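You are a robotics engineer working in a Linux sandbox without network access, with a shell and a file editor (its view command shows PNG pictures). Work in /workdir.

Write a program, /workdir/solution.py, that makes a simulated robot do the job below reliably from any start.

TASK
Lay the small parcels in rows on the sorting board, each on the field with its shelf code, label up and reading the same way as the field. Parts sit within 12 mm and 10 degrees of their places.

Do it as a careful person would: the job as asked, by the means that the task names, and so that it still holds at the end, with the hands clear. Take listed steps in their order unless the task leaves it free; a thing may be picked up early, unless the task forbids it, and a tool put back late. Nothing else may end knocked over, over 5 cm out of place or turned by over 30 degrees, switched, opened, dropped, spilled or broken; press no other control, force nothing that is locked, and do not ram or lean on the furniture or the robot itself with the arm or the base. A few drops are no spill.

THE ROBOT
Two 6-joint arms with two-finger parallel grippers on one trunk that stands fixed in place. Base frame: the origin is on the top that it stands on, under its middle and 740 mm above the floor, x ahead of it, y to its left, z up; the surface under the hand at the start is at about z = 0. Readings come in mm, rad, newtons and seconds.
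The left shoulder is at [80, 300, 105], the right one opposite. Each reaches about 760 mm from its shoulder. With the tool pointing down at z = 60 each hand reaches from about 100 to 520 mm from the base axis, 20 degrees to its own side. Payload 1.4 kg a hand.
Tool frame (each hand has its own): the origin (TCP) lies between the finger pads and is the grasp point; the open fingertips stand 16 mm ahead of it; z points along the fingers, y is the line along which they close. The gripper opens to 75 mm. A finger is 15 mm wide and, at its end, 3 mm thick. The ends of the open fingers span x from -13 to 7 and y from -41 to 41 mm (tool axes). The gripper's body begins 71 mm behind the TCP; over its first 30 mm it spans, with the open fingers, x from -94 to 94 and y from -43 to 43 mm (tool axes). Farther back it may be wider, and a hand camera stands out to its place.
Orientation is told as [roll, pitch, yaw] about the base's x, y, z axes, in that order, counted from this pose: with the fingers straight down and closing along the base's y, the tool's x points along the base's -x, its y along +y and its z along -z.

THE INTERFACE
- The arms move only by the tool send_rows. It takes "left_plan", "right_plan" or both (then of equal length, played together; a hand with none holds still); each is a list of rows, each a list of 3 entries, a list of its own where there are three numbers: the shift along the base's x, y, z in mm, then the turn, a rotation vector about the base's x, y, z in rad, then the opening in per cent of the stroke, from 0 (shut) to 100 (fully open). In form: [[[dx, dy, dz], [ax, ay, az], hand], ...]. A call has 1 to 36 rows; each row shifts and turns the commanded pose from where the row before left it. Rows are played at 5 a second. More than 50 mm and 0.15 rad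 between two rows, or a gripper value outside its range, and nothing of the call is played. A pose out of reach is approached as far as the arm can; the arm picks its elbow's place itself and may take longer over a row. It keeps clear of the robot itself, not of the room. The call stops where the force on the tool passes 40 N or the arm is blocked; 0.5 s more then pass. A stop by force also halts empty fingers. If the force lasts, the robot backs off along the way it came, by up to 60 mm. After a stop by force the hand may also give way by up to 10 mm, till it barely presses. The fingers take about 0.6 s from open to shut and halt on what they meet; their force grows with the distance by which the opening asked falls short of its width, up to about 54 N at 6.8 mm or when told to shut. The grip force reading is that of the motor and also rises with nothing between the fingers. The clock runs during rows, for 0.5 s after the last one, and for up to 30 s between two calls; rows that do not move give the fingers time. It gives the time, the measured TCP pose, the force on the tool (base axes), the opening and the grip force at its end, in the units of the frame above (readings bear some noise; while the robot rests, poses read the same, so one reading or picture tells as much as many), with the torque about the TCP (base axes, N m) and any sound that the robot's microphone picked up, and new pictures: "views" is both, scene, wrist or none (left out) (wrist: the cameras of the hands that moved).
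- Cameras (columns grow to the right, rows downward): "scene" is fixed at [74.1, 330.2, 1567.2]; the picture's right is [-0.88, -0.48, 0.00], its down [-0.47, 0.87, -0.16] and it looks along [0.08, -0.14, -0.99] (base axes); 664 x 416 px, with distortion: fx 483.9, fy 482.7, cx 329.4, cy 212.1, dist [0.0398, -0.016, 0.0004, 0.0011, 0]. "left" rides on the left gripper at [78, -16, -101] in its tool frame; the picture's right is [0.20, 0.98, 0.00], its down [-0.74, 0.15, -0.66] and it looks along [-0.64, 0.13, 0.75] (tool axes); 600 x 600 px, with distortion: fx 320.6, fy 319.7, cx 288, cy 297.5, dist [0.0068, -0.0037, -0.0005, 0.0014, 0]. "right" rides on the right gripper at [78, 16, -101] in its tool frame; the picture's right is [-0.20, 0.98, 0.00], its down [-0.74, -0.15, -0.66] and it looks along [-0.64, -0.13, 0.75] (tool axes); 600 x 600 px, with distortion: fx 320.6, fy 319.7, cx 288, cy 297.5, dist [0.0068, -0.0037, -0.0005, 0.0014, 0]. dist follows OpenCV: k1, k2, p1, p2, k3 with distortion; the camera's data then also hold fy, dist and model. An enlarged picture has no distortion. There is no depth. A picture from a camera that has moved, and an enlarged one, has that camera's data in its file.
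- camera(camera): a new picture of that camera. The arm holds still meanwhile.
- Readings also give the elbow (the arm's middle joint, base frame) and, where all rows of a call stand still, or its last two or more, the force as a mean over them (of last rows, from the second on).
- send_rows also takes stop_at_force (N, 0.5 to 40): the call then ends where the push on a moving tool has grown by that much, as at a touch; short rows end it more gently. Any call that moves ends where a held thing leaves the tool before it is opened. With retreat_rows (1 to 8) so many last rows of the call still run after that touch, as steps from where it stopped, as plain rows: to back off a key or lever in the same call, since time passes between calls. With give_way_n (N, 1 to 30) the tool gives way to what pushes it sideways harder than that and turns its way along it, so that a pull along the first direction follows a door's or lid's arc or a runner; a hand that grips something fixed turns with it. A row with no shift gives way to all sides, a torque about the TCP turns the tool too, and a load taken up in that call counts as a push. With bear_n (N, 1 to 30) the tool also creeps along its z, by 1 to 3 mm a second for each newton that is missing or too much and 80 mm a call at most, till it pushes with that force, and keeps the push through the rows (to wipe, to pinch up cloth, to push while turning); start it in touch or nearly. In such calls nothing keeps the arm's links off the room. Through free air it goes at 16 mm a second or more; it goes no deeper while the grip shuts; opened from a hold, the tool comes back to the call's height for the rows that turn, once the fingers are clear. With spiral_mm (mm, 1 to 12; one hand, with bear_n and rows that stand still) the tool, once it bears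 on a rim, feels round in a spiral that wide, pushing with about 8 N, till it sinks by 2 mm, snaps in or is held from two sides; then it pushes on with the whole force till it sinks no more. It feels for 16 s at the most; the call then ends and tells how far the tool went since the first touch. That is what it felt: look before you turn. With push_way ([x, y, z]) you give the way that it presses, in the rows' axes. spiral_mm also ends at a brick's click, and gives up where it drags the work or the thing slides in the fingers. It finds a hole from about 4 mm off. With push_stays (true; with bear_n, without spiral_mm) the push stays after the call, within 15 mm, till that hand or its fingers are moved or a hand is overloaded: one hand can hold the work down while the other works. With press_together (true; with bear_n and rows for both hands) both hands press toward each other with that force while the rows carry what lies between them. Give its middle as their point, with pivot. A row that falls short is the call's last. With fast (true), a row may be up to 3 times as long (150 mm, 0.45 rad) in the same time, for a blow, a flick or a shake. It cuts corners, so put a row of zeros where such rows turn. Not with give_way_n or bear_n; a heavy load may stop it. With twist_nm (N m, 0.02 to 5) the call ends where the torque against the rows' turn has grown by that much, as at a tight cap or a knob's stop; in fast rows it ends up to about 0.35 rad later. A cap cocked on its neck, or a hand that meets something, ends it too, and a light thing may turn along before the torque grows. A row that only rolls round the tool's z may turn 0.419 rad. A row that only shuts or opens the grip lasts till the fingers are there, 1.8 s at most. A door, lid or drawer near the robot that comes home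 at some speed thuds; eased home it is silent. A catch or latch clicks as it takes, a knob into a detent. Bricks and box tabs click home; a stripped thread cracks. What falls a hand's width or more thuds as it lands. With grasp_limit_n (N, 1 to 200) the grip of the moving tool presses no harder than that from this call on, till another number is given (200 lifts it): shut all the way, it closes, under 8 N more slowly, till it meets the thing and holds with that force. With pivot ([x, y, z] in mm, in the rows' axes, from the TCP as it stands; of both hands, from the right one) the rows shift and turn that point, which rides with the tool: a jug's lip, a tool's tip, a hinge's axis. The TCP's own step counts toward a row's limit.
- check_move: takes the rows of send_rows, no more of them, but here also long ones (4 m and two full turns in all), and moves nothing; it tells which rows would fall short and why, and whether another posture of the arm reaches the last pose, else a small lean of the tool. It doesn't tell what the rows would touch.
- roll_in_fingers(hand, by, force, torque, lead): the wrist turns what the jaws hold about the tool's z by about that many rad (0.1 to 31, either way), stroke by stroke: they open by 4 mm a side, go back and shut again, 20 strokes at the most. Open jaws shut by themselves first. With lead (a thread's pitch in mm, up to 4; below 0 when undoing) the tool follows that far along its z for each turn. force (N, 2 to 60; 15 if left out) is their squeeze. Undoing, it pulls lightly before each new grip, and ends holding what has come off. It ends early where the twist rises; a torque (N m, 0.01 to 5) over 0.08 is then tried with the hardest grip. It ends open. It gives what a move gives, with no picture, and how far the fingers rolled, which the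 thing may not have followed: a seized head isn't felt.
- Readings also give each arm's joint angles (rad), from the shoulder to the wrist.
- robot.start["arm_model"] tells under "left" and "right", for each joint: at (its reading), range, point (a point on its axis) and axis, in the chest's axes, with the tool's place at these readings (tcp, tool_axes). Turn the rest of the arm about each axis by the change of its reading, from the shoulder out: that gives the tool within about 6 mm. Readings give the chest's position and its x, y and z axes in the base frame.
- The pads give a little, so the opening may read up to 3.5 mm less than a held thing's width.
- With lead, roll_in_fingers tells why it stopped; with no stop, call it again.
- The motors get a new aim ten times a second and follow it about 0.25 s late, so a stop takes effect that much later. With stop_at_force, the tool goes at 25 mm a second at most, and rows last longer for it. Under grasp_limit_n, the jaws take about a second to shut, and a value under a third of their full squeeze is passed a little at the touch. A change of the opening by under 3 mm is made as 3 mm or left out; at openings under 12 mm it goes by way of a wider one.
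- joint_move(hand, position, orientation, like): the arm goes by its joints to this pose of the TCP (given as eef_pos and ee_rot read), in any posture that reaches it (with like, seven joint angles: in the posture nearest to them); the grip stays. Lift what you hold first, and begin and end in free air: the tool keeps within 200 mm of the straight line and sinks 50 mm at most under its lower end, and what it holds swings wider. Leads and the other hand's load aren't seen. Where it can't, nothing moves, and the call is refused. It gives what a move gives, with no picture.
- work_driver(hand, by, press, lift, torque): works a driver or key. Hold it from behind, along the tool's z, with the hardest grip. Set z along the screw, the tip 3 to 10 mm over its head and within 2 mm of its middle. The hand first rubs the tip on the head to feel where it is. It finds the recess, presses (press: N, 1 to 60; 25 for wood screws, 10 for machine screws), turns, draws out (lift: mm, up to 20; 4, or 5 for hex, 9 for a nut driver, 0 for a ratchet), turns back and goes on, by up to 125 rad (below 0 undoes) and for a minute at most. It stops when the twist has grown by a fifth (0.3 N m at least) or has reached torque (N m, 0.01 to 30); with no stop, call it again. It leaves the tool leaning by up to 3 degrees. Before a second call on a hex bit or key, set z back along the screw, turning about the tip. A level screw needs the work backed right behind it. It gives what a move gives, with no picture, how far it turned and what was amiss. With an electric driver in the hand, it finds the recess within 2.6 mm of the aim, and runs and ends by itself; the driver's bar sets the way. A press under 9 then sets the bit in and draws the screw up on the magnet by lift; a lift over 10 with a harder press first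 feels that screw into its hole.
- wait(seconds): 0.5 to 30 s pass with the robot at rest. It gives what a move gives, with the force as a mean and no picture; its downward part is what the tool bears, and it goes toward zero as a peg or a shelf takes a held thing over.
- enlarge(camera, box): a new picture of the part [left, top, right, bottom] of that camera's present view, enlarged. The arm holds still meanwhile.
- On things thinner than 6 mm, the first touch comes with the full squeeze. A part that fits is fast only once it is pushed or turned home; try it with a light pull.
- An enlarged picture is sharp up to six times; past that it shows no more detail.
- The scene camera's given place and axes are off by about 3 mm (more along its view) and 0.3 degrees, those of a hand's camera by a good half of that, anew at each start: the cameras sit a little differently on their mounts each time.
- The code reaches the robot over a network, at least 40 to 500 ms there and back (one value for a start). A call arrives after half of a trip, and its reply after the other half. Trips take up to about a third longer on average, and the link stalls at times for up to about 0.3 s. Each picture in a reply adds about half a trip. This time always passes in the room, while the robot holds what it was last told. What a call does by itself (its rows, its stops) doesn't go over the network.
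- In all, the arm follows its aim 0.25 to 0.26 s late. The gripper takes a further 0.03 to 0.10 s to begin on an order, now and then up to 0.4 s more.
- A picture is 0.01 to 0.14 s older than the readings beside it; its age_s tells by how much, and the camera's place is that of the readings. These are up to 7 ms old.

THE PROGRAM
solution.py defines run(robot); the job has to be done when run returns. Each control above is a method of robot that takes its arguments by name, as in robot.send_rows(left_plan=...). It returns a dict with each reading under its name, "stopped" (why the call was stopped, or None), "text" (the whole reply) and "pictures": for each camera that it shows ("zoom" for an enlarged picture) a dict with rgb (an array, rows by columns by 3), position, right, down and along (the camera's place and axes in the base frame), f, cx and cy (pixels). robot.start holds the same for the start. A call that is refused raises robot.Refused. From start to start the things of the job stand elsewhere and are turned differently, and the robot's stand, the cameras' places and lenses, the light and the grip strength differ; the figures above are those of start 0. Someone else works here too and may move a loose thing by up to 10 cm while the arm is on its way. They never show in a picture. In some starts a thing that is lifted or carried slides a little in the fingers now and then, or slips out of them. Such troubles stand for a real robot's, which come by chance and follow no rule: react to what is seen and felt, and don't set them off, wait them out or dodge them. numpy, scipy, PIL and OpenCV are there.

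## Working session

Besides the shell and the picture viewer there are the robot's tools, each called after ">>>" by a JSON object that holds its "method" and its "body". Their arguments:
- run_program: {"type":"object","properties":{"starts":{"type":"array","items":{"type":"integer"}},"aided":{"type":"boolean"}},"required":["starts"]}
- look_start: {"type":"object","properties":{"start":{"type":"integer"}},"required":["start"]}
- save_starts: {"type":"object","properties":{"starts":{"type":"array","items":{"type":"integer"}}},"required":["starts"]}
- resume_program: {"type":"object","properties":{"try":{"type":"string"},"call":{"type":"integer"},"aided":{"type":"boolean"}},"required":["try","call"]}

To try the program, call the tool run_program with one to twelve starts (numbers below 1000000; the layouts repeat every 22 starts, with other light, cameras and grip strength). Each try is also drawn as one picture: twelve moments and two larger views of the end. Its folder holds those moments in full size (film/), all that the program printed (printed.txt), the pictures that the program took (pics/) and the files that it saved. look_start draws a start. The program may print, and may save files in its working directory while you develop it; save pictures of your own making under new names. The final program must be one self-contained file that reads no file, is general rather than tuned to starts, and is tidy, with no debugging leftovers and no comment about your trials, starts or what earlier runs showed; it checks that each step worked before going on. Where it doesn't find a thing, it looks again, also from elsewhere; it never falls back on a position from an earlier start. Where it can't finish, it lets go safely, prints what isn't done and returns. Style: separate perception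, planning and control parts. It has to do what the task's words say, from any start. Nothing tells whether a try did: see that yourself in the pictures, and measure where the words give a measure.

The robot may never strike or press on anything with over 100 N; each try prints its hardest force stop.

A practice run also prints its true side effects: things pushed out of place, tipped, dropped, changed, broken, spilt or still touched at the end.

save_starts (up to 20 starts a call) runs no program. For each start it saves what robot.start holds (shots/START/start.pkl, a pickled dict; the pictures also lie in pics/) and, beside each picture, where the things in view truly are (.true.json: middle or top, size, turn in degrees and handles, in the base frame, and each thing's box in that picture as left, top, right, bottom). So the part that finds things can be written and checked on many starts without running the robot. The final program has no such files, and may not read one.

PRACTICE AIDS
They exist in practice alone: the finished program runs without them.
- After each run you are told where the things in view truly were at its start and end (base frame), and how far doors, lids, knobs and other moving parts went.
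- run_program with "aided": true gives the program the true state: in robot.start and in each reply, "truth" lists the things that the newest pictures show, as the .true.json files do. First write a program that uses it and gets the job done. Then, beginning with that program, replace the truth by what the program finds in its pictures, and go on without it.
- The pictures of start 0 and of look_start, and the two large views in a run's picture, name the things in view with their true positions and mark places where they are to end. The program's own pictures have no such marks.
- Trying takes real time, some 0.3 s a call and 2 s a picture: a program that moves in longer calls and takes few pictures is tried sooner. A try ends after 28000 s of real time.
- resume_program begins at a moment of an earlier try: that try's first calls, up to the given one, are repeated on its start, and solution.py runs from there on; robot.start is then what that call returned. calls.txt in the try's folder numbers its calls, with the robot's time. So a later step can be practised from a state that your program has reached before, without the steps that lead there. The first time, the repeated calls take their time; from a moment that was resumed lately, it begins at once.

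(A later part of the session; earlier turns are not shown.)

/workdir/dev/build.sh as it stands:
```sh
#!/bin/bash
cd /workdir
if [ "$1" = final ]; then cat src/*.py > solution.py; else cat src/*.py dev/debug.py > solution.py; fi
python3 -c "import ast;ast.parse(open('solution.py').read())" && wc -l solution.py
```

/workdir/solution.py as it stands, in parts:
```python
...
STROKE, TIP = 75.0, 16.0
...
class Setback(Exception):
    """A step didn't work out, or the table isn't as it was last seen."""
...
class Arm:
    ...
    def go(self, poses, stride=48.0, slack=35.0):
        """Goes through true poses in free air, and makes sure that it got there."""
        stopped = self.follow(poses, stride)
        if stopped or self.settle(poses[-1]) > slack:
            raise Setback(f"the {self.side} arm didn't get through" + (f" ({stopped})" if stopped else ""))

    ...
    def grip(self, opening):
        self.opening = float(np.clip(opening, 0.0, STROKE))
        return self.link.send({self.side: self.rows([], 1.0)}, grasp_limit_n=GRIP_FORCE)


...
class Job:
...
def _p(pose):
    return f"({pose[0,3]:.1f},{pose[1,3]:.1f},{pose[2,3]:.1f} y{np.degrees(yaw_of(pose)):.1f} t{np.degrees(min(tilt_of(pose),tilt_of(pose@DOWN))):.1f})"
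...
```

>>> {"method": "run_program", "body": {"starts": [106,111,112,113,114,115,116,117,118,119,120,121], "aided": true}}

```text
start 106: the program ran to its end; ended at 708 s after 332 calls; force stops 0; side effects: none; picture: runs/024_start106/film.png
truly, at the start (base frame, mm): small parcel middle [372.0, 134.0, 25.0], turned 95.0 degrees; small parcel middle [178.0, -559.0, 21.0], turned 106.0 degrees; small parcel middle [167.0, 334.0, 27.0], turned -78.0 degrees; small parcel middle [407.0, -413.0, 27.0], turned -180.0 degrees; small parcel middle [406.0, 241.0, 23.0], turned -128.0 degrees; small parcel middle [320.0, -535.0, 20.0], turned -34.0 degrees; small parcel middle [269.0, 292.0, 17.0], turned 160.0 degrees; small parcel middle [190.0, 149.0, 27.0], turned -42.0 degrees; small parcel middle [294.0, -408.0, 19.0], turned 2.0 degrees; small parcel middle [204.0, -427.0, 24.0], turned 20.0 degrees; small parcel middle [401.0, 367.0, 16.0], turned 128.0 degrees; small parcel middle [359.0, -654.0, 22.0], turned -114.0 degrees
truly, at the end (base frame, mm): small parcel middle [235.0, -298.0, 30.0], turned 89.0 degrees; small parcel middle [238.0, -226.0, 26.0], turned 90.0 degrees; small parcel middle [237.0, -157.0, 32.0], turned 90.0 degrees; small parcel middle [236.0, -85.0, 23.0], turned 90.0 degrees; small parcel middle [236.0, -14.0, 28.0], turned 90.0 degrees; small parcel middle [235.0, 58.0, 25.0], turned 89.0 degrees; small parcel middle [378.0, -298.0, 22.0], turned 90.0 degrees; small parcel middle [378.0, -227.0, 28.0], turned 90.0 degrees; small parcel middle [373.0, -155.0, 24.0], turned 90.0 degrees; small parcel middle [376.0, -85.0, 29.0], turned 90.0 degrees; small parcel middle [379.0, -11.0, 21.0], turned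 90.0 degrees; small parcel middle [374.0, 58.0, 27.0], turned 90.0 degrees; star plate middle [275.0, 745.0, 11.0], turned 90.0 degrees; trolley wheel middle [215.0, 885.0, 14.0], turned 90.0 degrees
Every parcel lies on its field.

start 111: the program ran to its end; ended at 872 s after 382 calls; force stops 0; side effects: none; picture: runs/024_start111/film.png
truly, at the start (base frame, mm): small parcel middle [424.0, 212.0, 25.0], turned 93.0 degrees; small parcel middle [119.0, -572.0, 21.0], turned 162.0 degrees; small parcel middle [201.0, 426.0, 27.0], turned 89.0 degrees; small parcel middle [331.0, -325.0, 27.0], turned -83.0 degrees; small parcel middle [384.0, 284.0, 23.0], turned -88.0 degrees; small parcel middle [414.0, -396.0, 20.0], turned 88.0 degrees; small parcel middle [247.0, 325.0, 17.0], turned 52.0 degrees; small parcel middle [171.0, 203.0, 27.0], turned 63.0 degrees; small parcel middle [370.0, -527.0, 19.0], turned -147.0 degrees; small parcel middle [268.0, -423.0, 24.0], turned -165.0 degrees; small parcel middle [419.0, 376.0, 16.0], turned -82.0 degrees; small parcel middle [225.0, -575.0, 22.0], turned -10.0 degrees
truly, at the end (base frame, mm): small parcel middle [234.0, -249.0, 30.0], turned 91.0 degrees; small parcel middle [235.0, -181.0, 26.0], turned 90.0 degrees; small parcel middle [235.0, -106.0, 32.0], turned 90.0 degrees; small parcel middle [236.0, -35.0, 23.0], turned 90.0 degrees; small parcel middle [236.0, 37.0, 28.0], turned 90.0 degrees; small parcel middle [235.0, 109.0, 25.0], turned 89.0 degrees; small parcel middle [378.0, -248.0, 22.0], turned 90.0 degrees; small parcel middle [376.0, -177.0, 28.0], turned 90.0 degrees; small parcel middle [376.0, -106.0, 24.0], turned 90.0 degrees; small parcel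 middle [377.0, -34.0, 29.0], turned 92.0 degrees; small parcel middle [375.0, 38.0, 21.0], turned 90.0 degrees; small parcel middle [375.0, 106.0, 27.0], turned 90.0 degrees; star plate middle [275.0, 795.0, 11.0], turned 90.0 degrees
Every parcel lies on its field.

start 112: the program ran to its end; ended at 608 s after 306 calls; force stops 0; side effects: none; picture: runs/024_start112/film.png
truly, at the start (base frame, mm): small parcel middle [388.0, 89.0, 25.0], turned 105.0 degrees; small parcel middle [70.0, -497.0, 21.0], turned 151.0 degrees; small parcel middle [214.0, 305.0, 27.0], turned 93.0 degrees; small parcel middle [429.0, -457.0, 27.0], turned -76.0 degrees; small parcel middle [373.0, 177.0, 23.0], turned -100.0 degrees; small parcel middle [323.0, -471.0, 20.0], turned -162.0 degrees; small parcel middle [180.0, 205.0, 17.0], turned 68.0 degrees; small parcel middle [216.0, 93.0, 27.0], turned 83.0 degrees; small parcel middle [439.0, -675.0, 19.0], turned -153.0 degrees; small parcel middle [198.0, -486.0, 24.0], turned 164.0 degrees; small parcel middle [339.0, 330.0, 16.0], turned 118.0 degrees; small parcel middle [264.0, -701.0, 22.0], turned 104.0 degrees; star plate middle [275.0, 695.0, 11.0], turned 90.0 degrees
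truly, at the end (base frame, mm): small parcel middle [237.0, -350.0, 30.0], turned 90.0 degrees; small parcel middle [238.0, -278.0, 26.0], turned 90.0 degrees; small parcel middle [235.0, -206.0, 32.0], turned 89.0 degrees; small parcel middle [237.0, -133.0, 23.0], turned 90.0 degrees; small parcel middle [236.0, -63.0, 28.0], turned 90.0 degrees; small parcel middle [236.0, 10.0, 25.0], turned 91.0 degrees; small parcel middle [377.0, -347.0, 22.0], turned 90.0 degrees; small parcel middle [377.0, -278.0, 28.0], turned 89.0 degrees; small parcel middle [376.0, -206.0, 24.0], turned 90.0 degrees; small parcel middle [377.0, -134.0, 29.0], turned 90.0 degrees; small parcel middle [375.0, -62.0, 21.0], turned 90.0 degrees; small parcel middle [377.0, 8.0, 27.0], turned 89.0 degrees; star plate middle [275.0, 695.0, 11.0], turned 90.0 degrees; trolley wheel middle [215.0, 835.0, 14.0], turned 90.0 degrees
Every parcel lies on its field.

start 113: the program ran to its end; ended at 770 s after 369 calls; force stops 0; side effects: none; picture: runs/024_start113/film.png
truly, at the start (base frame, mm): small parcel middle [374.0, 405.0, 25.0], turned -88.0 degrees; small parcel middle [152.0, -291.0, 21.0], turned -9.0 degrees; small parcel middle [193.0, 592.0, 27.0], turned 147.0 degrees; small parcel middle [273.0, -161.0, 27.0], turned -180.0 degrees; small parcel middle [428.0, 480.0, 23.0], turned -82.0 degrees; small parcel middle [388.0, -404.0, 20.0], turned 104.0 degrees; small parcel middle [288.0, 484.0, 17.0], turned 90.0 degrees; small parcel middle [238.0, 398.0, 27.0], turned 0.0 degrees; small parcel middle [405.0, -283.0, 19.0], turned -65.0 degrees; small parcel middle [114.0, -87.0, 24.0], turned 176.0 degrees; small parcel middle [370.0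, 607.0, 16.0], turned -48.0 degrees; small parcel middle [270.0, -317.0, 22.0], turned 7.0 degrees; star plate middle [275.0, 995.0, 11.0], turned 90.0 degrees
truly, at the end (base frame, mm): small parcel middle [237.0, -50.0, 30.0], turned 90.0 degrees; small parcel middle [239.0, 24.0, 26.0], turned 90.0 degrees; small parcel middle [237.0, 93.0, 32.0], turned 90.0 degrees; small parcel middle [238.0, 164.0, 23.0], turned 90.0 degrees; small parcel middle [237.0, 236.0, 28.0], turned 90.0 degrees; small parcel middle [237.0, 308.0, 25.0], turned 90.0 degrees; small parcel middle [376.0, -48.0, 22.0], turned 90.0 degrees; small parcel middle [376.0, 23.0, 28.0], turned 90.0 degrees; small parcel middle [377.0, 96.0, 24.0], turned 90.0 degrees; small parcel middle [376.0, 167.0, 29.0], turned 91.0 degrees; small parcel middle [378.0, 237.0, 21.0], turned 90.0 degrees; small parcel middle [376.0, 309.0, 27.0], turned 90.0 degrees
Looking again: a parcel has moved from under the hand.
Every parcel lies on its field.

start 114: the program ran to its end; ended at 638 s after 330 calls; force stops 0; side effects: none; picture: runs/024_start114/film.png
truly, at the start (base frame, mm): small parcel middle [365.0, 106.0, 25.0], turned -88.0 degrees; small parcel middle [285.0, -643.0, 21.0], turned 118.0 degrees; small parcel middle [234.0, 312.0, 27.0], turned -18.0 degrees; small parcel middle [366.0, -416.0, 27.0], turned -63.0 degrees; small parcel middle [368.0, 215.0, 23.0], turned -88.0 degrees; small parcel middle [359.0, -515.0, 20.0], turned 78.0 degrees; small parcel middle [68.0, 128.0, 17.0], turned 76.0 degrees; small parcel middle [192.0, 96.0, 27.0], turned 85.0 degrees; small parcel middle [412.0, -682.0, 19.0], turned -147.0 degrees; small parcel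 middle [238.0, -515.0, 24.0], turned 156.0 degrees; small parcel middle [380.0, 345.0, 16.0], turned -133.0 degrees; small parcel middle [127.0, -532.0, 22.0], turned 50.0 degrees
truly, at the end (base frame, mm): small parcel middle [236.0, -349.0, 30.0], turned 90.0 degrees; small parcel middle [237.0, -277.0, 26.0], turned 90.0 degrees; small parcel middle [236.0, -211.0, 32.0], turned 91.0 degrees; small parcel middle [235.0, -136.0, 23.0], turned 91.0 degrees; small parcel middle [235.0, -63.0, 28.0], turned 90.0 degrees; small parcel middle [235.0, 7.0, 25.0], turned 89.0 degrees; small parcel middle [376.0, -349.0, 22.0], turned 91.0 degrees; small parcel middle [376.0, -276.0, 28.0], turned 90.0 degrees; small parcel middle [376.0, -206.0, 24.0], turned 90.0 degrees; small parcel middle [375.0, -135.0, 29.0], turned 90.0 degrees; small parcel middle [377.0, -63.0, 21.0], turned 90.0 degrees; small parcel middle [375.0, 7.0, 27.0], turned 91.0 degrees
Looking again: a parcel has moved from under the hand.
Every parcel lies on its field.

start 115: the program ran to its end; ended at 903 s after 371 calls; force stops 0; side effects: none; picture: runs/024_start115/film.png
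truly, at the start (base frame, mm): small parcel middle [408.0, 561.0, 25.0], turned 107.0 degrees; small parcel middle [198.0, -169.0, 21.0], turned 33.0 degrees; small parcel middle [339.0, 766.0, 27.0], turned -68.0 degrees; small parcel middle [428.0, -61.0, 27.0], turned -122.0 degrees; small parcel middle [189.0, 748.0, 23.0], turned 103.0 degrees; small parcel middle [202.0, -303.0, 20.0], turned -119.0 degrees; small parcel middle [72.0, 531.0, 17.0], turned -11.0 degrees; small parcel middle [250.0, 485.0, 27.0], turned -146.0 degrees; small parcel middle [416.0, -174.0, 19.0], turned -62.0 degrees; small parcel middle [218.0, -44.0, 24.0], turned -75.0 degrees; small parcel middle [445.0, 689.0, 16.0], turned 4.0 degrees; small parcel middle [381.0, -286.0, 22.0], turned 36.0 degrees
truly, at the end (base frame, mm): small parcel middle [237.0, 53.0, 30.0], turned 90.0 degrees; small parcel middle [234.0, 122.0, 26.0], turned 90.0 degrees; small parcel middle [234.0, 196.0, 32.0], turned 89.0 degrees; small parcel middle [237.0, 265.0, 23.0], turned 91.0 degrees; small parcel middle [233.0, 338.0, 28.0], turned 90.0 degrees; small parcel middle [235.0, 409.0, 25.0], turned 90.0 degrees; small parcel middle [375.0, 53.0, 22.0], turned 90.0 degrees; small parcel middle [375.0, 122.0, 28.0], turned 90.0 degrees; small parcel middle [376.0, 195.0, 24.0], turned 90.0 degrees; small parcel middle [375.0, 266.0, 29.0], turned 90.0 degrees; small parcel middle [376.0, 338.0, 21.0], turned 90.0 degrees; small parcel middle [375.0, 408.0, 27.0], turned 90.0 degrees
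Every parcel lies on its field.

start 116: the program ran to its end; ended at 648 s after 320 calls; force stops 0; side effects: none; picture: runs/024_start116/film.png
truly, at the start (base frame, mm): small parcel middle [381.0, 118.0, 25.0], turned -89.0 degrees; small parcel middle [253.0, -608.0, 21.0], turned 90.0 degrees; small parcel middle [181.0, 321.0, 27.0], turned -13.0 degrees; small parcel middle [400.0, -438.0, 27.0], turned -180.0 degrees; small parcel middle [347.0, 201.0, 23.0], turned -86.0 degrees; small parcel middle [415.0, -534.0, 20.0], turned 98.0 degrees; small parcel middle [46.0, 143.0, 17.0], turned -107.0 degrees; small parcel middle [187.0, 82.0, 27.0], turned 55.0 degrees; small parcel middle [418.0, -648.0, 19.0], turned -163.0 degrees; small parcel middle [259.0, -431.0, 24.0], turned -74.0 degrees; small parcel middle [341.0, 327.0, 16.0], turned -23.0 degrees; small parcel middle [191.0, -521.0, 22.0], turned 104.0 degrees; star plate middle [275.0, 695.0, 11.0], turned 90.0 degrees
truly, at the end (base frame, mm): small parcel middle [235.0, -348.0, 30.0], turned 90.0 degrees; small parcel middle [237.0, -275.0, 26.0], turned 91.0 degrees; small parcel middle [235.0, -206.0, 32.0], turned 90.0 degrees; small parcel middle [235.0, -134.0, 23.0], turned 90.0 degrees; small parcel middle [236.0, -66.0, 28.0], turned 90.0 degrees; small parcel middle [233.0, 5.0, 25.0], turned 91.0 degrees; small parcel middle [378.0, -350.0, 22.0], turned 90.0 degrees; small parcel middle [378.0, -279.0, 28.0], turned 90.0 degrees; small parcel middle [378.0, -206.0, 24.0], turned 90.0 degrees; small parcel middle [376.0, -136.0, 29.0], turned 90.0 degrees; small parcel middle [376.0, -63.0, 21.0], turned 90.0 degrees; small parcel middle [377.0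, 7.0, 27.0], turned 90.0 degrees; star plate middle [275.0, 695.0, 11.0], turned 90.0 degrees; trolley wheel middle [215.0, 835.0, 14.0], turned 90.0 degrees
Looking again: a parcel isn't where it was expected.
Every parcel lies on its field.

start 117: the program ran to its end; ended at 733 s after 352 calls; force stops 0; side effects: none; picture: runs/024_start117/film.png
truly, at the start (base frame, mm): small parcel middle [426.0, 111.0, 25.0], turned 94.0 degrees; small parcel middle [308.0, -613.0, 21.0], turned 77.0 degrees; small parcel middle [269.0, 308.0, 27.0], turned 60.0 degrees; small parcel middle [376.0, -426.0, 27.0], turned -69.0 degrees; small parcel middle [396.0, 233.0, 23.0], turned -87.0 degrees; small parcel middle [411.0, -525.0, 20.0], turned 86.0 degrees; small parcel middle [172.0, 219.0, 17.0], turned 94.0 degrees; small parcel middle [185.0, 109.0, 27.0], turned 49.0 degrees; small parcel middle [439.0, -676.0, 19.0], turned -150.0 degrees; small parcel middle [272.0, -478.0, 24.0], turned 179.0 degrees; small parcel middle [405.0, 341.0, 16.0], turned -128.0 degrees; small parcel middle [69.0, -509.0, 22.0], turned 132.0 degrees; star plate middle [275.0, 695.0, 11.0], turned 90.0 degrees
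truly, at the end (base frame, mm): small parcel middle [235.0, -347.0, 30.0], turned 90.0 degrees; small parcel middle [237.0, -277.0, 26.0], turned 90.0 degrees; small parcel middle [235.0, -206.0, 32.0], turned 90.0 degrees; small parcel middle [237.0, -136.0, 23.0], turned 90.0 degrees; small parcel middle [236.0, -63.0, 28.0], turned 90.0 degrees; small parcel middle [236.0, 7.0, 25.0], turned 90.0 degrees; small parcel middle [376.0, -348.0, 22.0], turned 90.0 degrees; small parcel middle [375.0, -278.0, 28.0], turned 89.0 degrees; small parcel middle [375.0, -207.0, 24.0], turned 89.0 degrees; small parcel middle [377.0, -134.0, 29.0], turned 90.0 degrees; small parcel middle [376.0, -65.0, 21.0], turned 89.0 degrees; small parcel middle [378.0, 7.0, 27.0], turned 90.0 degrees; star plate middle [275.0, 695.0, 11.0], turned 90.0 degrees; trolley wheel middle [215.0, 835.0, 14.0], turned 90.0 degrees
Every parcel lies on its field.

start 118: the program ran to its end; ended at 795 s after 378 calls; force stops 0; side effects: none; picture: runs/024_start118/film.png
truly, at the start (base frame, mm): small parcel middle [404.0, 385.0, 25.0], turned 89.0 degrees; small parcel middle [251.0, -371.0, 21.0], turned -42.0 degrees; small parcel middle [208.0, 533.0, 27.0], turned -64.0 degrees; small parcel middle [410.0, -121.0, 27.0], turned -123.0 degrees; small parcel middle [358.0, 479.0, 23.0], turned -110.0 degrees; small parcel middle [278.0, -238.0, 20.0], turned 87.0 degrees; small parcel middle [316.0, 680.0, 17.0], turned -84.0 degrees; small parcel middle [188.0, 396.0, 27.0], turned 0.0 degrees; small parcel middle [413.0, -315.0, 19.0], turned -133.0 degrees; small parcel middle [271.0, -143.0, 24.0], turned -91.0 degrees; small parcel middle [420.0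, 568.0, 16.0], turned -88.0 degrees; small parcel middle [102.0, -90.0, 22.0], turned -148.0 degrees
truly, at the end (base frame, mm): small parcel middle [236.0, -48.0, 30.0], turned 90.0 degrees; small parcel middle [236.0, 22.0, 26.0], turned 91.0 degrees; small parcel middle [236.0, 91.0, 32.0], turned 90.0 degrees; small parcel middle [235.0, 164.0, 23.0], turned 90.0 degrees; small parcel middle [235.0, 237.0, 28.0], turned 90.0 degrees; small parcel middle [235.0, 308.0, 25.0], turned 90.0 degrees; small parcel middle [376.0, -46.0, 22.0], turned 90.0 degrees; small parcel middle [375.0, 24.0, 28.0], turned 90.0 degrees; small parcel middle [376.0, 97.0, 24.0], turned 90.0 degrees; small parcel middle [375.0, 166.0, 29.0], turned 89.0 degrees; small parcel middle [376.0, 237.0, 21.0], turned 90.0 degrees; small parcel middle [376.0, 310.0, 27.0], turned 90.0 degrees
Looking again: a parcel isn't where it was expected.
Looking again: the left arm didn't get through (stopped in row 6 (left hand): the held thing left the tool; the commanded pose is now the measured one).
Every parcel lies on its field.

start 119: the program ran to its end; ended at 938 s after 408 calls; force stops 0; side effects: none; picture: runs/024_start119/film.png
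truly, at the start (base frame, mm): small parcel middle [400.0, 303.0, 25.0], turned -83.0 degrees; small parcel middle [193.0, -441.0, 21.0], turned 7.0 degrees; small parcel middle [183.0, 537.0, 27.0], turned -6.0 degrees; small parcel middle [292.0, -233.0, 27.0], turned 94.0 degrees; small parcel middle [419.0, 421.0, 23.0], turned -61.0 degrees; small parcel middle [415.0, -299.0, 20.0], turned -172.0 degrees; small parcel middle [264.0, 405.0, 17.0], turned -115.0 degrees; small parcel middle [225.0, 312.0, 27.0], turned 76.0 degrees; small parcel middle [368.0, -415.0, 19.0], turned -119.0 degrees; small parcel middle [176.0, -230.0, 24.0], turned -81.0 degrees; small parcel middle [340.0, 544.0, 16.0], turned 5.0 degrees; small parcel middle [234.0, -317.0, 22.0], turned 110.0 degrees
truly, at the end (base frame, mm): small parcel middle [235.0, -150.0, 30.0], turned 90.0 degrees; small parcel middle [237.0, -77.0, 26.0], turned 90.0 degrees; small parcel middle [236.0, -5.0, 32.0], turned 90.0 degrees; small parcel middle [235.0, 66.0, 23.0], turned 90.0 degrees; small parcel middle [234.0, 138.0, 28.0], turned 91.0 degrees; small parcel middle [238.0, 206.0, 25.0], turned 90.0 degrees; small parcel middle [377.0, -149.0, 22.0], turned 90.0 degrees; small parcel middle [376.0, -77.0, 28.0], turned 90.0 degrees; small parcel middle [378.0, -3.0, 24.0], turned 90.0 degrees; small parcel middle [376.0, 65.0, 29.0], turned 90.0 degrees; small parcel middle [377.0, 137.0, 21.0], turned 90.0 degrees; small parcel middle [377.0, 208.0, 27.0], turned 90.0 degrees
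Looking again: the left arm didn't get through (stopped in row 8 (left hand): the held thing left the tool; the commanded pose is now the measured one).
Looking again: the right arm didn't get through (stopped in row 6 (right hand): the held thing left the tool; the commanded pose is now the measured one).
Every parcel lies on its field.

start 120: the program ran to its end; ended at 677 s after 349 calls; force stops 0; side effects: none; picture: runs/024_start120/film.png
truly, at the start (base frame, mm): small parcel middle [415.0, 107.0, 25.0], turned -77.0 degrees; small parcel middle [203.0, -607.0, 21.0], turned 87.0 degrees; small parcel middle [356.0, 306.0, 27.0], turned -33.0 degrees; small parcel middle [376.0, -438.0, 27.0], turned -86.0 degrees; small parcel middle [425.0, 197.0, 23.0], turned -98.0 degrees; small parcel middle [396.0, -547.0, 20.0], turned 92.0 degrees; small parcel middle [213.0, 205.0, 17.0], turned 78.0 degrees; small parcel middle [156.0, 103.0, 27.0], turned 0.0 degrees; small parcel middle [434.0, -669.0, 19.0], turned -5.0 degrees; small parcel middle [258.0, -434.0, 24.0], turned -96.0 degrees; small parcel middle [254.0, 323.0, 16.0], turned 21.0 degrees; small parcel middle [145.0, -496.0, 22.0], turned 84.0 degrees
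truly, at the end (base frame, mm): small parcel middle [236.0, -348.0, 30.0], turned 90.0 degrees; small parcel middle [237.0, -275.0, 26.0], turned 90.0 degrees; small parcel middle [234.0, -206.0, 32.0], turned 89.0 degrees; small parcel middle [237.0, -134.0, 23.0], turned 90.0 degrees; small parcel middle [236.0, -65.0, 28.0], turned 90.0 degrees; small parcel middle [237.0, 9.0, 25.0], turned 90.0 degrees; small parcel middle [377.0, -349.0, 22.0], turned 90.0 degrees; small parcel middle [378.0, -276.0, 28.0], turned 90.0 degrees; small parcel middle [378.0, -203.0, 24.0], turned 90.0 degrees; small parcel middle [377.0, -132.0, 29.0], turned 91.0 degrees; small parcel middle [377.0, -65.0, 21.0], turned 89.0 degrees; small parcel middle [375.0, 9.0, 27.0], turned 90.0 degrees
Looking again: a parcel isn't where it was expected.
Looking again: the right arm didn't get through (stopped in row 4 (right hand): the held thing left the tool; the commanded pose is now the measured one).
Every parcel lies on its field.

start 121: the program ran to its end; ended at 856 s after 364 calls; force stops 0; side effects: none; picture: runs/024_start121/film.png
truly, at the start (base frame, mm): small parcel middle [395.0, 107.0, 25.0], turned 110.0 degrees; small parcel middle [289.0, -716.0, 21.0], turned 88.0 degrees; small parcel middle [184.0, 221.0, 27.0], turned -178.0 degrees; small parcel middle [357.0, -436.0, 27.0], turned -104.0 degrees; small parcel middle [384.0, 239.0, 23.0], turned -59.0 degrees; small parcel middle [346.0, -572.0, 20.0], turned -97.0 degrees; small parcel middle [208.0, 348.0, 17.0], turned -42.0 degrees; small parcel middle [121.0, 81.0, 27.0], turned 42.0 degrees; small parcel middle [427.0, -694.0, 19.0], turned 139.0 degrees; small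 parcel middle [184.0, -439.0, 24.0], turned -95.0 degrees; small parcel middle [389.0, 348.0, 16.0], turned -74.0 degrees; small parcel middle [223.0, -552.0, 22.0], turned -145.0 degrees; star plate middle [275.0, 695.0, 11.0], turned 90.0 degrees
truly, at the end (base frame, mm): small parcel middle [239.0, -349.0, 30.0], turned 90.0 degrees; small parcel middle [237.0, -274.0, 26.0], turned 89.0 degrees; small parcel middle [236.0, -205.0, 32.0], turned 89.0 degrees; small parcel middle [234.0, -135.0, 23.0], turned 90.0 degrees; small parcel middle [235.0, -64.0, 28.0], turned 90.0 degrees; small parcel middle [236.0, 9.0, 25.0], turned 91.0 degrees; small parcel middle [374.0, -349.0, 22.0], turned 89.0 degrees; small parcel middle [377.0, -279.0, 28.0], turned 90.0 degrees; small parcel middle [376.0, -205.0, 24.0], turned 90.0 degrees; small parcel middle [376.0, -135.0, 29.0], turned 90.0 degrees; small parcel middle [377.0, -63.0, 21.0], turned 90.0 degrees; small parcel middle [379.0, 10.0, 27.0], turned 90.0 degrees; star plate middle [275.0, 695.0, 11.0], turned 90.0 degrees; trolley wheel middle [215.0, 835.0, 14.0], turned 90.0 degrees
Looking again: the right arm didn't get through (stopped in row 8 (right hand): the held thing left the tool; the commanded pose is now the measured one).
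Every parcel lies on its field.
```

```bash
cd /workdir && python3 dev/health.py 024 2>&1 | cut -c1-200 | head -70; for d in runs/024_start*; do echo -n "$(basename $d) standing:$(grep -cE "examine None -> \('\([-0-9.]+,[-0-9.]+,(8|9|1[0-9])[0-9]\." $d/trace.txt) "; done
```

```text
106 moves 19 held 18 most [('None', 3)] touch [] nudge [] 
     []
111 moves 22 held 22 most [('11-2', 3)] touch [] nudge [] 
     []
112 moves 18 held 18 most [('None', 2)] touch [] nudge [] 
     []
113 moves 23 held 20 most [('None', 4)] touch [] nudge [] 
     ['[95] a parcel has moved from under the hand']
114 moves 19 held 18 most [('None', 2)] touch [] nudge ['221:8-3:5'] 
     ['[196] a parcel has moved from under the hand']
115 moves 22 held 20 most [('None', 4)] touch [] nudge [] 
     ['[25] SWEEP']
116 moves 19 held 18 most [('8-1', 3)] touch [] nudge [] 
     ["[142] a parcel isn't where it was expected"]
117 moves 20 held 20 most [('None', 2)] touch [] nudge [] 
     []
118 moves 22 held 20 most [('None', 3)] touch [] nudge [] 
     ["[76] a parcel isn't where it was expected", '[99] the left DROP']
119 moves 24 held 23 most [('None', 3)] touch [] nudge [] 
     ['[159] the left DROP', '[351] the right DROP']
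120 moves 20 held 19 most [('11-4', 3)] touch [] nudge [] 
     ["[79] a parcel isn't where it was expected", '[193] the right DROP']
121 moves 21 held 21 most [('8-1', 3)] touch [] nudge [] 
     ['[167] the right DROP']
024_start106 standing:0 024_start111 standing:0 024_start112 standing:0 024_start113 standing:0 024_start114 standing:0 024_start115 standing:0 024_start116 standing:0 024_start117 standing:0 024_start118 standing:0 024_start119 standing:0 024_start120 standing:0 024_start121 standing:0 
```

```bash
cd /workdir && rm -rf tmp/src_024 && cp -r src tmp/src_024 && cat > dev/drops.py <<'E'


# ---------------- development: lets parcels fall at random points of the carry ----------------
_travel = Job.travel
_drops = dict(rng=None, n=0)
def _new_travel(self, side, goal, load=None):
    if _drops["rng"] is None: _drops["rng"] = np.random.default_rng(abs(int(self.link.robot.start["left_eef_pos"][0] * 10 + self.link.robot.start["right_eef_pos"][2] * 1000)))
    rng = _drops["rng"]
    if load is not None and _drops["n"] < 4 and rng.random() < 0.22:
        _drops["n"] += 1
        arm = self.arms[side]; self.working, self.target = side, goal
        route = self.planner.route(side, arm.tool, goal, load)
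        arm.go(route[:rng.integers(min(3, len(route)), len(route) + 1)])
        arm.grip(STROKE); arm.grip(0.0)
        raise Setback("FORCED DROP at " + _p(arm.tool))
    return _travel(self, side, goal, load)
Job.travel = _new_travel
E
dev/build.sh && cat dev/drops.py >> solution.py
```

```text
2336 solution.py
```

>>> {"method": "run_program", "body": {"starts": [1,3,4,6,7,8,9,11,12,13], "aided": true}}

```text
start 1: the program ran to its end; ended at 988 s after 505 calls; force stops 0; side effects: none; picture: runs/025_start1/film.png
truly, at the start (base frame, mm): small parcel middle [424.0, 212.0, 25.0], turned 93.0 degrees; small parcel middle [119.0, -572.0, 21.0], turned 162.0 degrees; small parcel middle [201.0, 426.0, 27.0], turned 89.0 degrees; small parcel middle [331.0, -325.0, 27.0], turned -83.0 degrees; small parcel middle [384.0, 284.0, 23.0], turned -88.0 degrees; small parcel middle [414.0, -396.0, 20.0], turned 88.0 degrees; small parcel middle [247.0, 325.0, 17.0], turned 52.0 degrees; small parcel middle [171.0, 203.0, 27.0], turned 63.0 degrees; small parcel middle [370.0, -527.0, 19.0], turned -147.0 degrees; small parcel middle [268.0, -423.0, 24.0], turned -165.0 degrees; small parcel middle [419.0, 376.0, 16.0], turned -82.0 degrees; small parcel middle [225.0, -575.0, 22.0], turned -10.0 degrees
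truly, at the end (base frame, mm): small parcel middle [237.0, -250.0, 30.0], turned 90.0 degrees; small parcel middle [240.0, -176.0, 26.0], turned 90.0 degrees; small parcel middle [233.0, -106.0, 32.0], turned 90.0 degrees; small parcel middle [233.0, -35.0, 23.0], turned 90.0 degrees; small parcel middle [235.0, 37.0, 28.0], turned 89.0 degrees; small parcel middle [235.0, 109.0, 25.0], turned 90.0 degrees; small parcel middle [378.0, -248.0, 22.0], turned 90.0 degrees; small parcel middle [376.0, -178.0, 28.0], turned 90.0 degrees; small parcel middle [377.0, -106.0, 24.0], turned 90.0 degrees; small parcel middle [376.0, -32.0, 29.0], turned 90.0 degrees; small parcel middle [377.0, 35.0, 21.0], turned 90.0 degrees; small parcel middle [377.0, 108.0, 27.0], turned 89.0 degrees; star plate middle [275.0, 795.0, 11.0], turned 90.0 degrees
Looking again: FORCED DROP at (423.1,215.9,114.4 y-20.3 t1.4).
Looking again: FORCED DROP at (249.1,-456.5,110.8 y-127.8 t0.3).
Looking again: FORCED DROP at (364.5,-512.1,117.9 y-78.9 t30.3).
Looking again: FORCED DROP at (413.9,-393.1,100.3 y-6.1 t0.6).
Every parcel lies on its field.

start 3: the program ran to its end; ended at 989 s after 443 calls; force stops 0; side effects: none; picture: runs/025_start3/film.png
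truly, at the start (base frame, mm): small parcel middle [374.0, 405.0, 25.0], turned -88.0 degrees; small parcel middle [152.0, -291.0, 21.0], turned -9.0 degrees; small parcel middle [193.0, 592.0, 27.0], turned 147.0 degrees; small parcel middle [273.0, -161.0, 27.0], turned -180.0 degrees; small parcel middle [428.0, 480.0, 23.0], turned -82.0 degrees; small parcel middle [388.0, -404.0, 20.0], turned 104.0 degrees; small parcel middle [288.0, 484.0, 17.0], turned 90.0 degrees; small parcel middle [238.0, 398.0, 27.0], turned 0.0 degrees; small parcel middle [405.0, -283.0, 19.0], turned -65.0 degrees; small parcel middle [114.0, -87.0, 24.0], turned 176.0 degrees; small parcel middle [370.0, 607.0, 16.0], turned -48.0 degrees; small parcel middle [270.0, -317.0, 22.0], turned 7.0 degrees; star plate middle [275.0, 995.0, 11.0], turned 90.0 degrees
truly, at the end (base frame, mm): small parcel middle [235.0, -48.0, 30.0], turned 90.0 degrees; small parcel middle [235.0, 23.0, 26.0], turned 91.0 degrees; small parcel middle [236.0, 95.0, 32.0], turned 89.0 degrees; small parcel middle [236.0, 165.0, 23.0], turned 91.0 degrees; small parcel middle [235.0, 240.0, 28.0], turned 89.0 degrees; small parcel middle [235.0, 308.0, 25.0], turned 91.0 degrees; small parcel middle [377.0, -50.0, 22.0], turned 90.0 degrees; small parcel middle [377.0, 23.0, 28.0], turned 90.0 degrees; small parcel middle [376.0, 96.0, 24.0], turned 90.0 degrees; small parcel middle [376.0, 167.0, 29.0], turned 90.0 degrees; small parcel middle [378.0, 237.0, 21.0], turned 91.0 degrees; small parcel middle [378.0, 310.0, 27.0], turned 91.0 degrees
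Looking again: FORCED DROP at (386.7,137.7,111.5 y23.9 t0.6).
Looking again: the right arm didn't get through (stopped in row 6 (right hand): the held thing left the tool; the commanded pose is now the measured one).
Looking again: FORCED DROP at (340.8,335.3,146.2 y49.7 t1.5).
Looking again: FORCED DROP at (230.2,-153.8,110.7 y-2.7 t0.5).
Looking again: FORCED DROP at (345.0,327.9,114.0 y-21.2 t0.4).
Every parcel lies on its field.

start 4: the program ran to its end; ended at 952 s after 455 calls; force stops 0; side effects: none; picture: runs/025_start4/film.png
truly, at the start (base frame, mm): small parcel middle [365.0, 106.0, 25.0], turned -88.0 degrees; small parcel middle [285.0, -643.0, 21.0], turned 118.0 degrees; small parcel middle [234.0, 312.0, 27.0], turned -18.0 degrees; small parcel middle [366.0, -416.0, 27.0], turned -63.0 degrees; small parcel middle [368.0, 215.0, 23.0], turned -88.0 degrees; small parcel middle [359.0, -515.0, 20.0], turned 78.0 degrees; small parcel middle [68.0, 128.0, 17.0], turned 76.0 degrees; small parcel middle [192.0, 96.0, 27.0], turned 85.0 degrees; small parcel middle [412.0, -682.0, 19.0], turned -147.0 degrees; small parcel middle [238.0, -515.0, 24.0], turned 156.0 degrees; small parcel middle [380.0, 345.0, 16.0], turned -133.0 degrees; small parcel middle [127.0, -532.0, 22.0], turned 50.0 degrees
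truly, at the end (base frame, mm): small parcel middle [235.0, -349.0, 30.0], turned 89.0 degrees; small parcel middle [236.0, -276.0, 26.0], turned 91.0 degrees; small parcel middle [233.0, -207.0, 32.0], turned 90.0 degrees; small parcel middle [235.0, -132.0, 23.0], turned 91.0 degrees; small parcel middle [235.0, -63.0, 28.0], turned 90.0 degrees; small parcel middle [234.0, 7.0, 25.0], turned 90.0 degrees; small parcel middle [376.0, -351.0, 22.0], turned 90.0 degrees; small parcel middle [378.0, -277.0, 28.0], turned 90.0 degrees; small parcel middle [376.0, -206.0, 24.0], turned 90.0 degrees; small parcel middle [376.0, -135.0, 29.0], turned 90.0 degrees; small parcel middle [377.0, -64.0, 21.0], turned 90.0 degrees; small parcel middle [376.0, 8.0, 27.0], turned 91.0 degrees; star plate middle [275.0, 695.0, 11.0], turned 90.0 degrees
Looking again: the left arm didn't get through (stopped in row 9 (left hand): the held thing left the tool; the commanded pose is now the measured one).
Looking again: FORCED DROP at (403.9,-333.6,111.9 y10.9 t16.5).
Looking again: the right arm didn't get through (stopped in row 7 (right hand): the held thing left the tool; the commanded pose is now the measured one).
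Looking again: FORCED DROP at (267.8,-116.1,155.8 y17.6 t10.5).
Looking again: FORCED DROP at (290.7,-170.0,117.3 y69.4 t0.5).
Every parcel lies on its field.

start 6: the program ran to its end; ended at 852 s after 426 calls; force stops 0; side effects: none; picture: runs/025_start6/film.png
truly, at the start (base frame, mm): small parcel middle [381.0, 118.0, 25.0], turned -89.0 degrees; small parcel middle [253.0, -608.0, 21.0], turned 90.0 degrees; small parcel middle [181.0, 321.0, 27.0], turned -13.0 degrees; small parcel middle [400.0, -438.0, 27.0], turned -180.0 degrees; small parcel middle [347.0, 201.0, 23.0], turned -86.0 degrees; small parcel middle [415.0, -534.0, 20.0], turned 98.0 degrees; small parcel middle [46.0, 143.0, 17.0], turned -107.0 degrees; small parcel middle [187.0, 82.0, 27.0], turned 55.0 degrees; small parcel middle [418.0, -648.0, 19.0], turned -163.0 degrees; small parcel middle [259.0, -431.0, 24.0], turned -74.0 degrees; small parcel middle [341.0, 327.0, 16.0], turned -23.0 degrees; small parcel middle [191.0, -521.0, 22.0], turned 104.0 degrees; star plate middle [275.0, 695.0, 11.0], turned 90.0 degrees
truly, at the end (base frame, mm): small parcel middle [236.0, -348.0, 30.0], turned 89.0 degrees; small parcel middle [238.0, -276.0, 26.0], turned 90.0 degrees; small parcel middle [234.0, -206.0, 32.0], turned 89.0 degrees; small parcel middle [235.0, -134.0, 23.0], turned 90.0 degrees; small parcel middle [235.0, -65.0, 28.0], turned 90.0 degrees; small parcel middle [233.0, 8.0, 25.0], turned 89.0 degrees; small parcel middle [376.0, -348.0, 22.0], turned 89.0 degrees; small parcel middle [375.0, -279.0, 28.0], turned 90.0 degrees; small parcel middle [375.0, -206.0, 24.0], turned 90.0 degrees; small parcel middle [376.0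, -135.0, 29.0], turned 90.0 degrees; small parcel middle [375.0, -64.0, 21.0], turned 90.0 degrees; small parcel middle [376.0, 8.0, 27.0], turned 89.0 degrees; star plate middle [275.0, 695.0, 11.0], turned 90.0 degrees; trolley wheel middle [215.0, 835.0, 14.0], turned 90.0 degrees
Looking again: FORCED DROP at (406.7,-241.3,120.2 y165.1 t36.1).
Looking again: FORCED DROP at (342.1,-87.3,107.2 y-135.1 t0.1).
Looking again: a parcel has moved from under the hand.
Looking again: a parcel isn't where it was expected.
Every parcel lies on its field.

start 7: the program ran to its end; ended at 990 s after 510 calls; force stops 0; side effects: none; picture: runs/025_start7/film.png
truly, at the start (base frame, mm): small parcel middle [426.0, 111.0, 25.0], turned 94.0 degrees; small parcel middle [308.0, -613.0, 21.0], turned 77.0 degrees; small parcel middle [269.0, 308.0, 27.0], turned 60.0 degrees; small parcel middle [376.0, -426.0, 27.0], turned -69.0 degrees; small parcel middle [396.0, 233.0, 23.0], turned -87.0 degrees; small parcel middle [411.0, -525.0, 20.0], turned 86.0 degrees; small parcel middle [172.0, 219.0, 17.0], turned 94.0 degrees; small parcel middle [185.0, 109.0, 27.0], turned 49.0 degrees; small parcel middle [439.0, -676.0, 19.0], turned -150.0 degrees; small parcel middle [272.0, -478.0, 24.0], turned 179.0 degrees; small parcel middle [405.0, 341.0, 16.0], turned -128.0 degrees; small parcel middle [69.0, -509.0, 22.0], turned 132.0 degrees; star plate middle [275.0, 695.0, 11.0], turned 90.0 degrees
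truly, at the end (base frame, mm): small parcel middle [237.0, -348.0, 30.0], turned 90.0 degrees; small parcel middle [237.0, -277.0, 26.0], turned 90.0 degrees; small parcel middle [237.0, -206.0, 32.0], turned 90.0 degrees; small parcel middle [234.0, -135.0, 23.0], turned 90.0 degrees; small parcel middle [235.0, -62.0, 28.0], turned 92.0 degrees; small parcel middle [234.0, 7.0, 25.0], turned 89.0 degrees; small parcel middle [376.0, -348.0, 22.0], turned 91.0 degrees; small parcel middle [377.0, -276.0, 28.0], turned 90.0 degrees; small parcel middle [375.0, -206.0, 24.0], turned 89.0 degrees; small parcel middle [376.0, -133.0, 29.0], turned 90.0 degrees; small parcel middle [379.0, -62.0, 21.0], turned 89.0 degrees; small parcel middle [378.0, 9.0, 27.0], turned 90.0 degrees; star plate middle [275.0, 695.0, 11.0], turned 90.0 degrees; trolley wheel middle [215.0, 835.0, 14.0], turned 90.0 degrees
Looking again: FORCED DROP at (268.7,45.8,137.3 y125.5 t24.9).
Looking again: FORCED DROP at (309.0,-151.0,86.6 y27.7 t0.5).
Looking again: FORCED DROP at (305.0,-44.0,104.4 y76.6 t0.3).
Looking again: FORCED DROP at (272.1,-32.0,113.1 y177.7 t0.1).
Looking again: the right arm didn't get through (stopped in row 5 (right hand): the held thing left the tool; the commanded pose is now the measured one).
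Every parcel lies on its field.

start 8: the program ran to its end; ended at 776 s after 379 calls; force stops 0; side effects: none; picture: runs/025_start8/film.png
truly, at the start (base frame, mm): small parcel middle [404.0, 385.0, 25.0], turned 89.0 degrees; small parcel middle [251.0, -371.0, 21.0], turned -42.0 degrees; small parcel middle [208.0, 533.0, 27.0], turned -64.0 degrees; small parcel middle [410.0, -121.0, 27.0], turned -123.0 degrees; small parcel middle [358.0, 479.0, 23.0], turned -110.0 degrees; small parcel middle [278.0, -238.0, 20.0], turned 87.0 degrees; small parcel middle [316.0, 680.0, 17.0], turned -84.0 degrees; small parcel middle [188.0, 396.0, 27.0], turned 0.0 degrees; small parcel middle [413.0, -315.0, 19.0], turned -133.0 degrees; small parcel middle [271.0, -143.0, 24.0], turned -91.0 degrees; small parcel middle [420.0, 568.0, 16.0], turned -88.0 degrees; small parcel middle [102.0, -90.0, 22.0], turned -148.0 degrees
truly, at the end (base frame, mm): small parcel middle [236.0, -48.0, 30.0], turned 90.0 degrees; small parcel middle [235.0, 21.0, 26.0], turned 89.0 degrees; small parcel middle [235.0, 97.0, 32.0], turned 90.0 degrees; small parcel middle [237.0, 163.0, 23.0], turned 90.0 degrees; small parcel middle [235.0, 238.0, 28.0], turned 90.0 degrees; small parcel middle [235.0, 309.0, 25.0], turned 90.0 degrees; small parcel middle [376.0, -51.0, 22.0], turned 90.0 degrees; small parcel middle [376.0, 23.0, 28.0], turned 89.0 degrees; small parcel middle [376.0, 95.0, 24.0], turned 90.0 degrees; small parcel middle [380.0, 166.0, 29.0], turned 90.0 degrees; small parcel middle [375.0, 237.0, 21.0], turned 90.0 degrees; small parcel middle [377.0, 309.0, 27.0], turned 90.0 degrees
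Looking again: FORCED DROP at (336.7,189.6,135.6 y-117.6 t35.7).
Looking again: FORCED DROP at (341.7,15.6,103.0 y2.7 t2.1).
Every parcel lies on its field.

start 9: the program ran to its end; ended at 880 s after 446 calls; force stops 0; side effects: none; picture: runs/025_start9/film.png
truly, at the start (base frame, mm): small parcel middle [400.0, 303.0, 25.0], turned -83.0 degrees; small parcel middle [193.0, -441.0, 21.0], turned 7.0 degrees; small parcel middle [183.0, 537.0, 27.0], turned -6.0 degrees; small parcel middle [292.0, -233.0, 27.0], turned 94.0 degrees; small parcel middle [419.0, 421.0, 23.0], turned -61.0 degrees; small parcel middle [415.0, -299.0, 20.0], turned -172.0 degrees; small parcel middle [264.0, 405.0, 17.0], turned -115.0 degrees; small parcel middle [225.0, 312.0, 27.0], turned 76.0 degrees; small parcel middle [368.0, -415.0, 19.0], turned -119.0 degrees; small parcel middle [176.0, -230.0, 24.0], turned -81.0 degrees; small parcel middle [340.0, 544.0, 16.0], turned 5.0 degrees; small parcel middle [234.0, -317.0, 22.0], turned 110.0 degrees
truly, at the end (base frame, mm): small parcel middle [233.0, -149.0, 30.0], turned 90.0 degrees; small parcel middle [234.0, -79.0, 26.0], turned 93.0 degrees; small parcel middle [236.0, -6.0, 32.0], turned 90.0 degrees; small parcel middle [237.0, 66.0, 23.0], turned 91.0 degrees; small parcel middle [236.0, 135.0, 28.0], turned 91.0 degrees; small parcel middle [236.0, 209.0, 25.0], turned 90.0 degrees; small parcel middle [379.0, -147.0, 22.0], turned 90.0 degrees; small parcel middle [377.0, -77.0, 28.0], turned 90.0 degrees; small parcel middle [377.0, -5.0, 24.0], turned 90.0 degrees; small parcel middle [377.0, 65.0, 29.0], turned 89.0 degrees; small parcel middle [378.0, 134.0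, 21.0], turned 90.0 degrees; small parcel middle [377.0, 208.0, 27.0], turned 90.0 degrees
Looking again: FORCED DROP at (300.0,144.1,131.6 y-169.4 t28.1).
Looking again: FORCED DROP at (253.4,40.5,106.9 y138.0 t0.3).
Looking again: FORCED DROP at (360.5,-127.0,105.8 y-11.1 t0.1).
Looking again: FORCED DROP at (302.0,-123.9,106.0 y56.7 t0.5).
Every parcel lies on its field.

start 11: the program ran to its end; ended at 1092 s after 501 calls; force stops 0; side effects: none; picture: runs/025_start11/film.png
truly, at the start (base frame, mm): small parcel middle [395.0, 107.0, 25.0], turned 110.0 degrees; small parcel middle [289.0, -716.0, 21.0], turned 88.0 degrees; small parcel middle [184.0, 221.0, 27.0], turned -178.0 degrees; small parcel middle [357.0, -436.0, 27.0], turned -104.0 degrees; small parcel middle [384.0, 239.0, 23.0], turned -59.0 degrees; small parcel middle [346.0, -572.0, 20.0], turned -97.0 degrees; small parcel middle [208.0, 348.0, 17.0], turned -42.0 degrees; small parcel middle [121.0, 81.0, 27.0], turned 42.0 degrees; small parcel middle [427.0, -694.0, 19.0], turned 139.0 degrees; small parcel middle [184.0, -439.0, 24.0], turned -95.0 degrees; small parcel middle [389.0, 348.0, 16.0], turned -74.0 degrees; small parcel middle [223.0, -552.0, 22.0], turned -145.0 degrees; star plate middle [275.0, 695.0, 11.0], turned 90.0 degrees
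truly, at the end (base frame, mm): small parcel middle [235.0, -348.0, 30.0], turned 90.0 degrees; small parcel middle [237.0, -275.0, 26.0], turned 90.0 degrees; small parcel middle [235.0, -206.0, 32.0], turned 90.0 degrees; small parcel middle [236.0, -134.0, 23.0], turned 90.0 degrees; small parcel middle [234.0, -64.0, 28.0], turned 90.0 degrees; small parcel middle [236.0, 9.0, 25.0], turned 91.0 degrees; small parcel middle [376.0, -348.0, 22.0], turned 90.0 degrees; small parcel middle [376.0, -278.0, 28.0], turned 90.0 degrees; small parcel middle [375.0, -208.0, 24.0], turned 90.0 degrees; small parcel middle [378.0, -136.0, 29.0], turned 91.0 degrees; small parcel middle [377.0, -64.0, 21.0], turned 90.0 degrees; small parcel middle [376.0, 10.0, 27.0], turned 90.0 degrees; star plate middle [275.0, 695.0, 11.0], turned 90.0 degrees; trolley wheel middle [215.0, 835.0, 14.0], turned 90.0 degrees
Looking again: FORCED DROP at (196.1,186.6,129.2 y84.1 t30.4).
Looking again: FORCED DROP at (311.4,-125.5,125.9 y21.6 t0.7).
Looking again: FORCED DROP at (347.8,-62.0,100.5 y86.1 t0.9).
Looking again: FORCED DROP at (353.0,-3.2,112.1 y-10.0 t9.3).
Every parcel lies on its field.

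start 12: the program ran to its end; ended at 803 s after 411 calls; force stops 0; side effects: none; picture: runs/025_start12/film.png
truly, at the start (base frame, mm): small parcel middle [422.0, 533.0, 25.0], turned -25.0 degrees; small parcel middle [202.0, -275.0, 21.0], turned -151.0 degrees; small parcel middle [139.0, 629.0, 27.0], turned 25.0 degrees; small parcel middle [425.0, -44.0, 27.0], turned -81.0 degrees; small parcel middle [343.0, 725.0, 23.0], turned -7.0 degrees; small parcel middle [293.0, -136.0, 20.0], turned 82.0 degrees; small parcel middle [312.0, 546.0, 17.0], turned -154.0 degrees; small parcel middle [136.0, 477.0, 27.0], turned 86.0 degrees; small parcel middle [277.0, -58.0, 19.0], turned 88.0 degrees; small parcel middle [112.0, -8.0, 24.0], turned -88.0 degrees; small parcel middle [444.0, 763.0, 16.0], turned -77.0 degrees; small parcel middle [155.0, -137.0, 22.0], turned -117.0 degrees
truly, at the end (base frame, mm): small parcel middle [236.0, 52.0, 30.0], turned 91.0 degrees; small parcel middle [237.0, 125.0, 26.0], turned 90.0 degrees; small parcel middle [234.0, 194.0, 32.0], turned 89.0 degrees; small parcel middle [237.0, 266.0, 23.0], turned 90.0 degrees; small parcel middle [236.0, 338.0, 28.0], turned 90.0 degrees; small parcel middle [236.0, 410.0, 25.0], turned 90.0 degrees; small parcel middle [376.0, 52.0, 22.0], turned 89.0 degrees; small parcel middle [376.0, 122.0, 28.0], turned 90.0 degrees; small parcel middle [376.0, 195.0, 24.0], turned 90.0 degrees; small parcel middle [377.0, 267.0, 29.0], turned 90.0 degrees; small parcel middle [376.0, 336.0, 21.0], turned 90.0 degrees; small parcel middle [375.0, 408.0, 27.0], turned 90.0 degrees
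Looking again: FORCED DROP at (415.7,764.7,84.0 y20.0 t42.7).
Looking again: FORCED DROP at (399.0,370.6,110.0 y6.0 t16.1).
Looking again: FORCED DROP at (398.7,393.5,123.4 y-106.9 t0.4).
Looking again: FORCED DROP at (266.4,-214.3,147.1 y7.7 t0.9).
Every parcel lies on its field.

start 13: the program ran to its end; ended at 1014 s after 515 calls; force stops 0; side effects: none; picture: runs/025_start13/film.png
truly, at the start (base frame, mm): small parcel middle [422.0, 106.0, 25.0], turned 84.0 degrees; small parcel middle [265.0, -630.0, 21.0], turned 100.0 degrees; small parcel middle [211.0, 311.0, 27.0], turned 170.0 degrees; small parcel middle [275.0, -440.0, 27.0], turned -135.0 degrees; small parcel middle [330.0, 358.0, 23.0], turned -69.0 degrees; small parcel middle [428.0, -519.0, 20.0], turned 100.0 degrees; small parcel middle [141.0, 133.0, 17.0], turned 140.0 degrees; small parcel middle [265.0, 100.0, 27.0], turned 66.0 degrees; small parcel middle [396.0, -599.0, 19.0], turned 93.0 degrees; small parcel middle [94.0, -471.0, 24.0], turned 115.0 degrees; small parcel middle [393.0, 229.0, 16.0], turned -53.0 degrees; small parcel middle [386.0, -707.0, 22.0], turned 137.0 degrees; star plate middle [275.0, 695.0, 11.0], turned 90.0 degrees
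truly, at the end (base frame, mm): small parcel middle [235.0, -349.0, 30.0], turned 90.0 degrees; small parcel middle [239.0, -277.0, 26.0], turned 90.0 degrees; small parcel middle [234.0, -205.0, 32.0], turned 90.0 degrees; small parcel middle [237.0, -135.0, 23.0], turned 89.0 degrees; small parcel middle [235.0, -64.0, 28.0], turned 89.0 degrees; small parcel middle [233.0, 7.0, 25.0], turned 91.0 degrees; small parcel middle [380.0, -349.0, 22.0], turned 91.0 degrees; small parcel middle [379.0, -277.0, 28.0], turned 90.0 degrees; small parcel middle [376.0, -205.0, 24.0], turned 90.0 degrees; small parcel middle [376.0, -134.0, 29.0], turned 90.0 degrees; small parcel middle [375.0, -65.0, 21.0], turned 90.0 degrees; small parcel middle [376.0, 8.0, 27.0], turned 91.0 degrees; star plate middle [275.0, 695.0, 11.0], turned 90.0 degrees; trolley wheel middle [215.0, 835.0, 14.0], turned 90.0 degrees
Looking again: FORCED DROP at (401.4,76.0,115.8 y-11.4 t9.7).
Looking again: the right arm didn't get through (stopped in row 9 (right hand): the held thing left the tool; the commanded pose is now the measured one).
Looking again: the right arm didn't get through (stopped in row 5 (right hand): the held thing left the tool; the commanded pose is now the measured one).
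Looking again: FORCED DROP at (365.0,135.4,101.6 y-161.8 t0.2).
Looking again: the left arm didn't get through (stopped in row 5 (left hand): the held thing left the tool; the commanded pose is now the measured one).
Looking again: FORCED DROP at (282.5,-17.9,111.6 y-174.7 t0.5).
Looking again: FORCED DROP at (250.6,94.8,109.3 y-0.6 t0.8).
Every parcel lies on its field.
```

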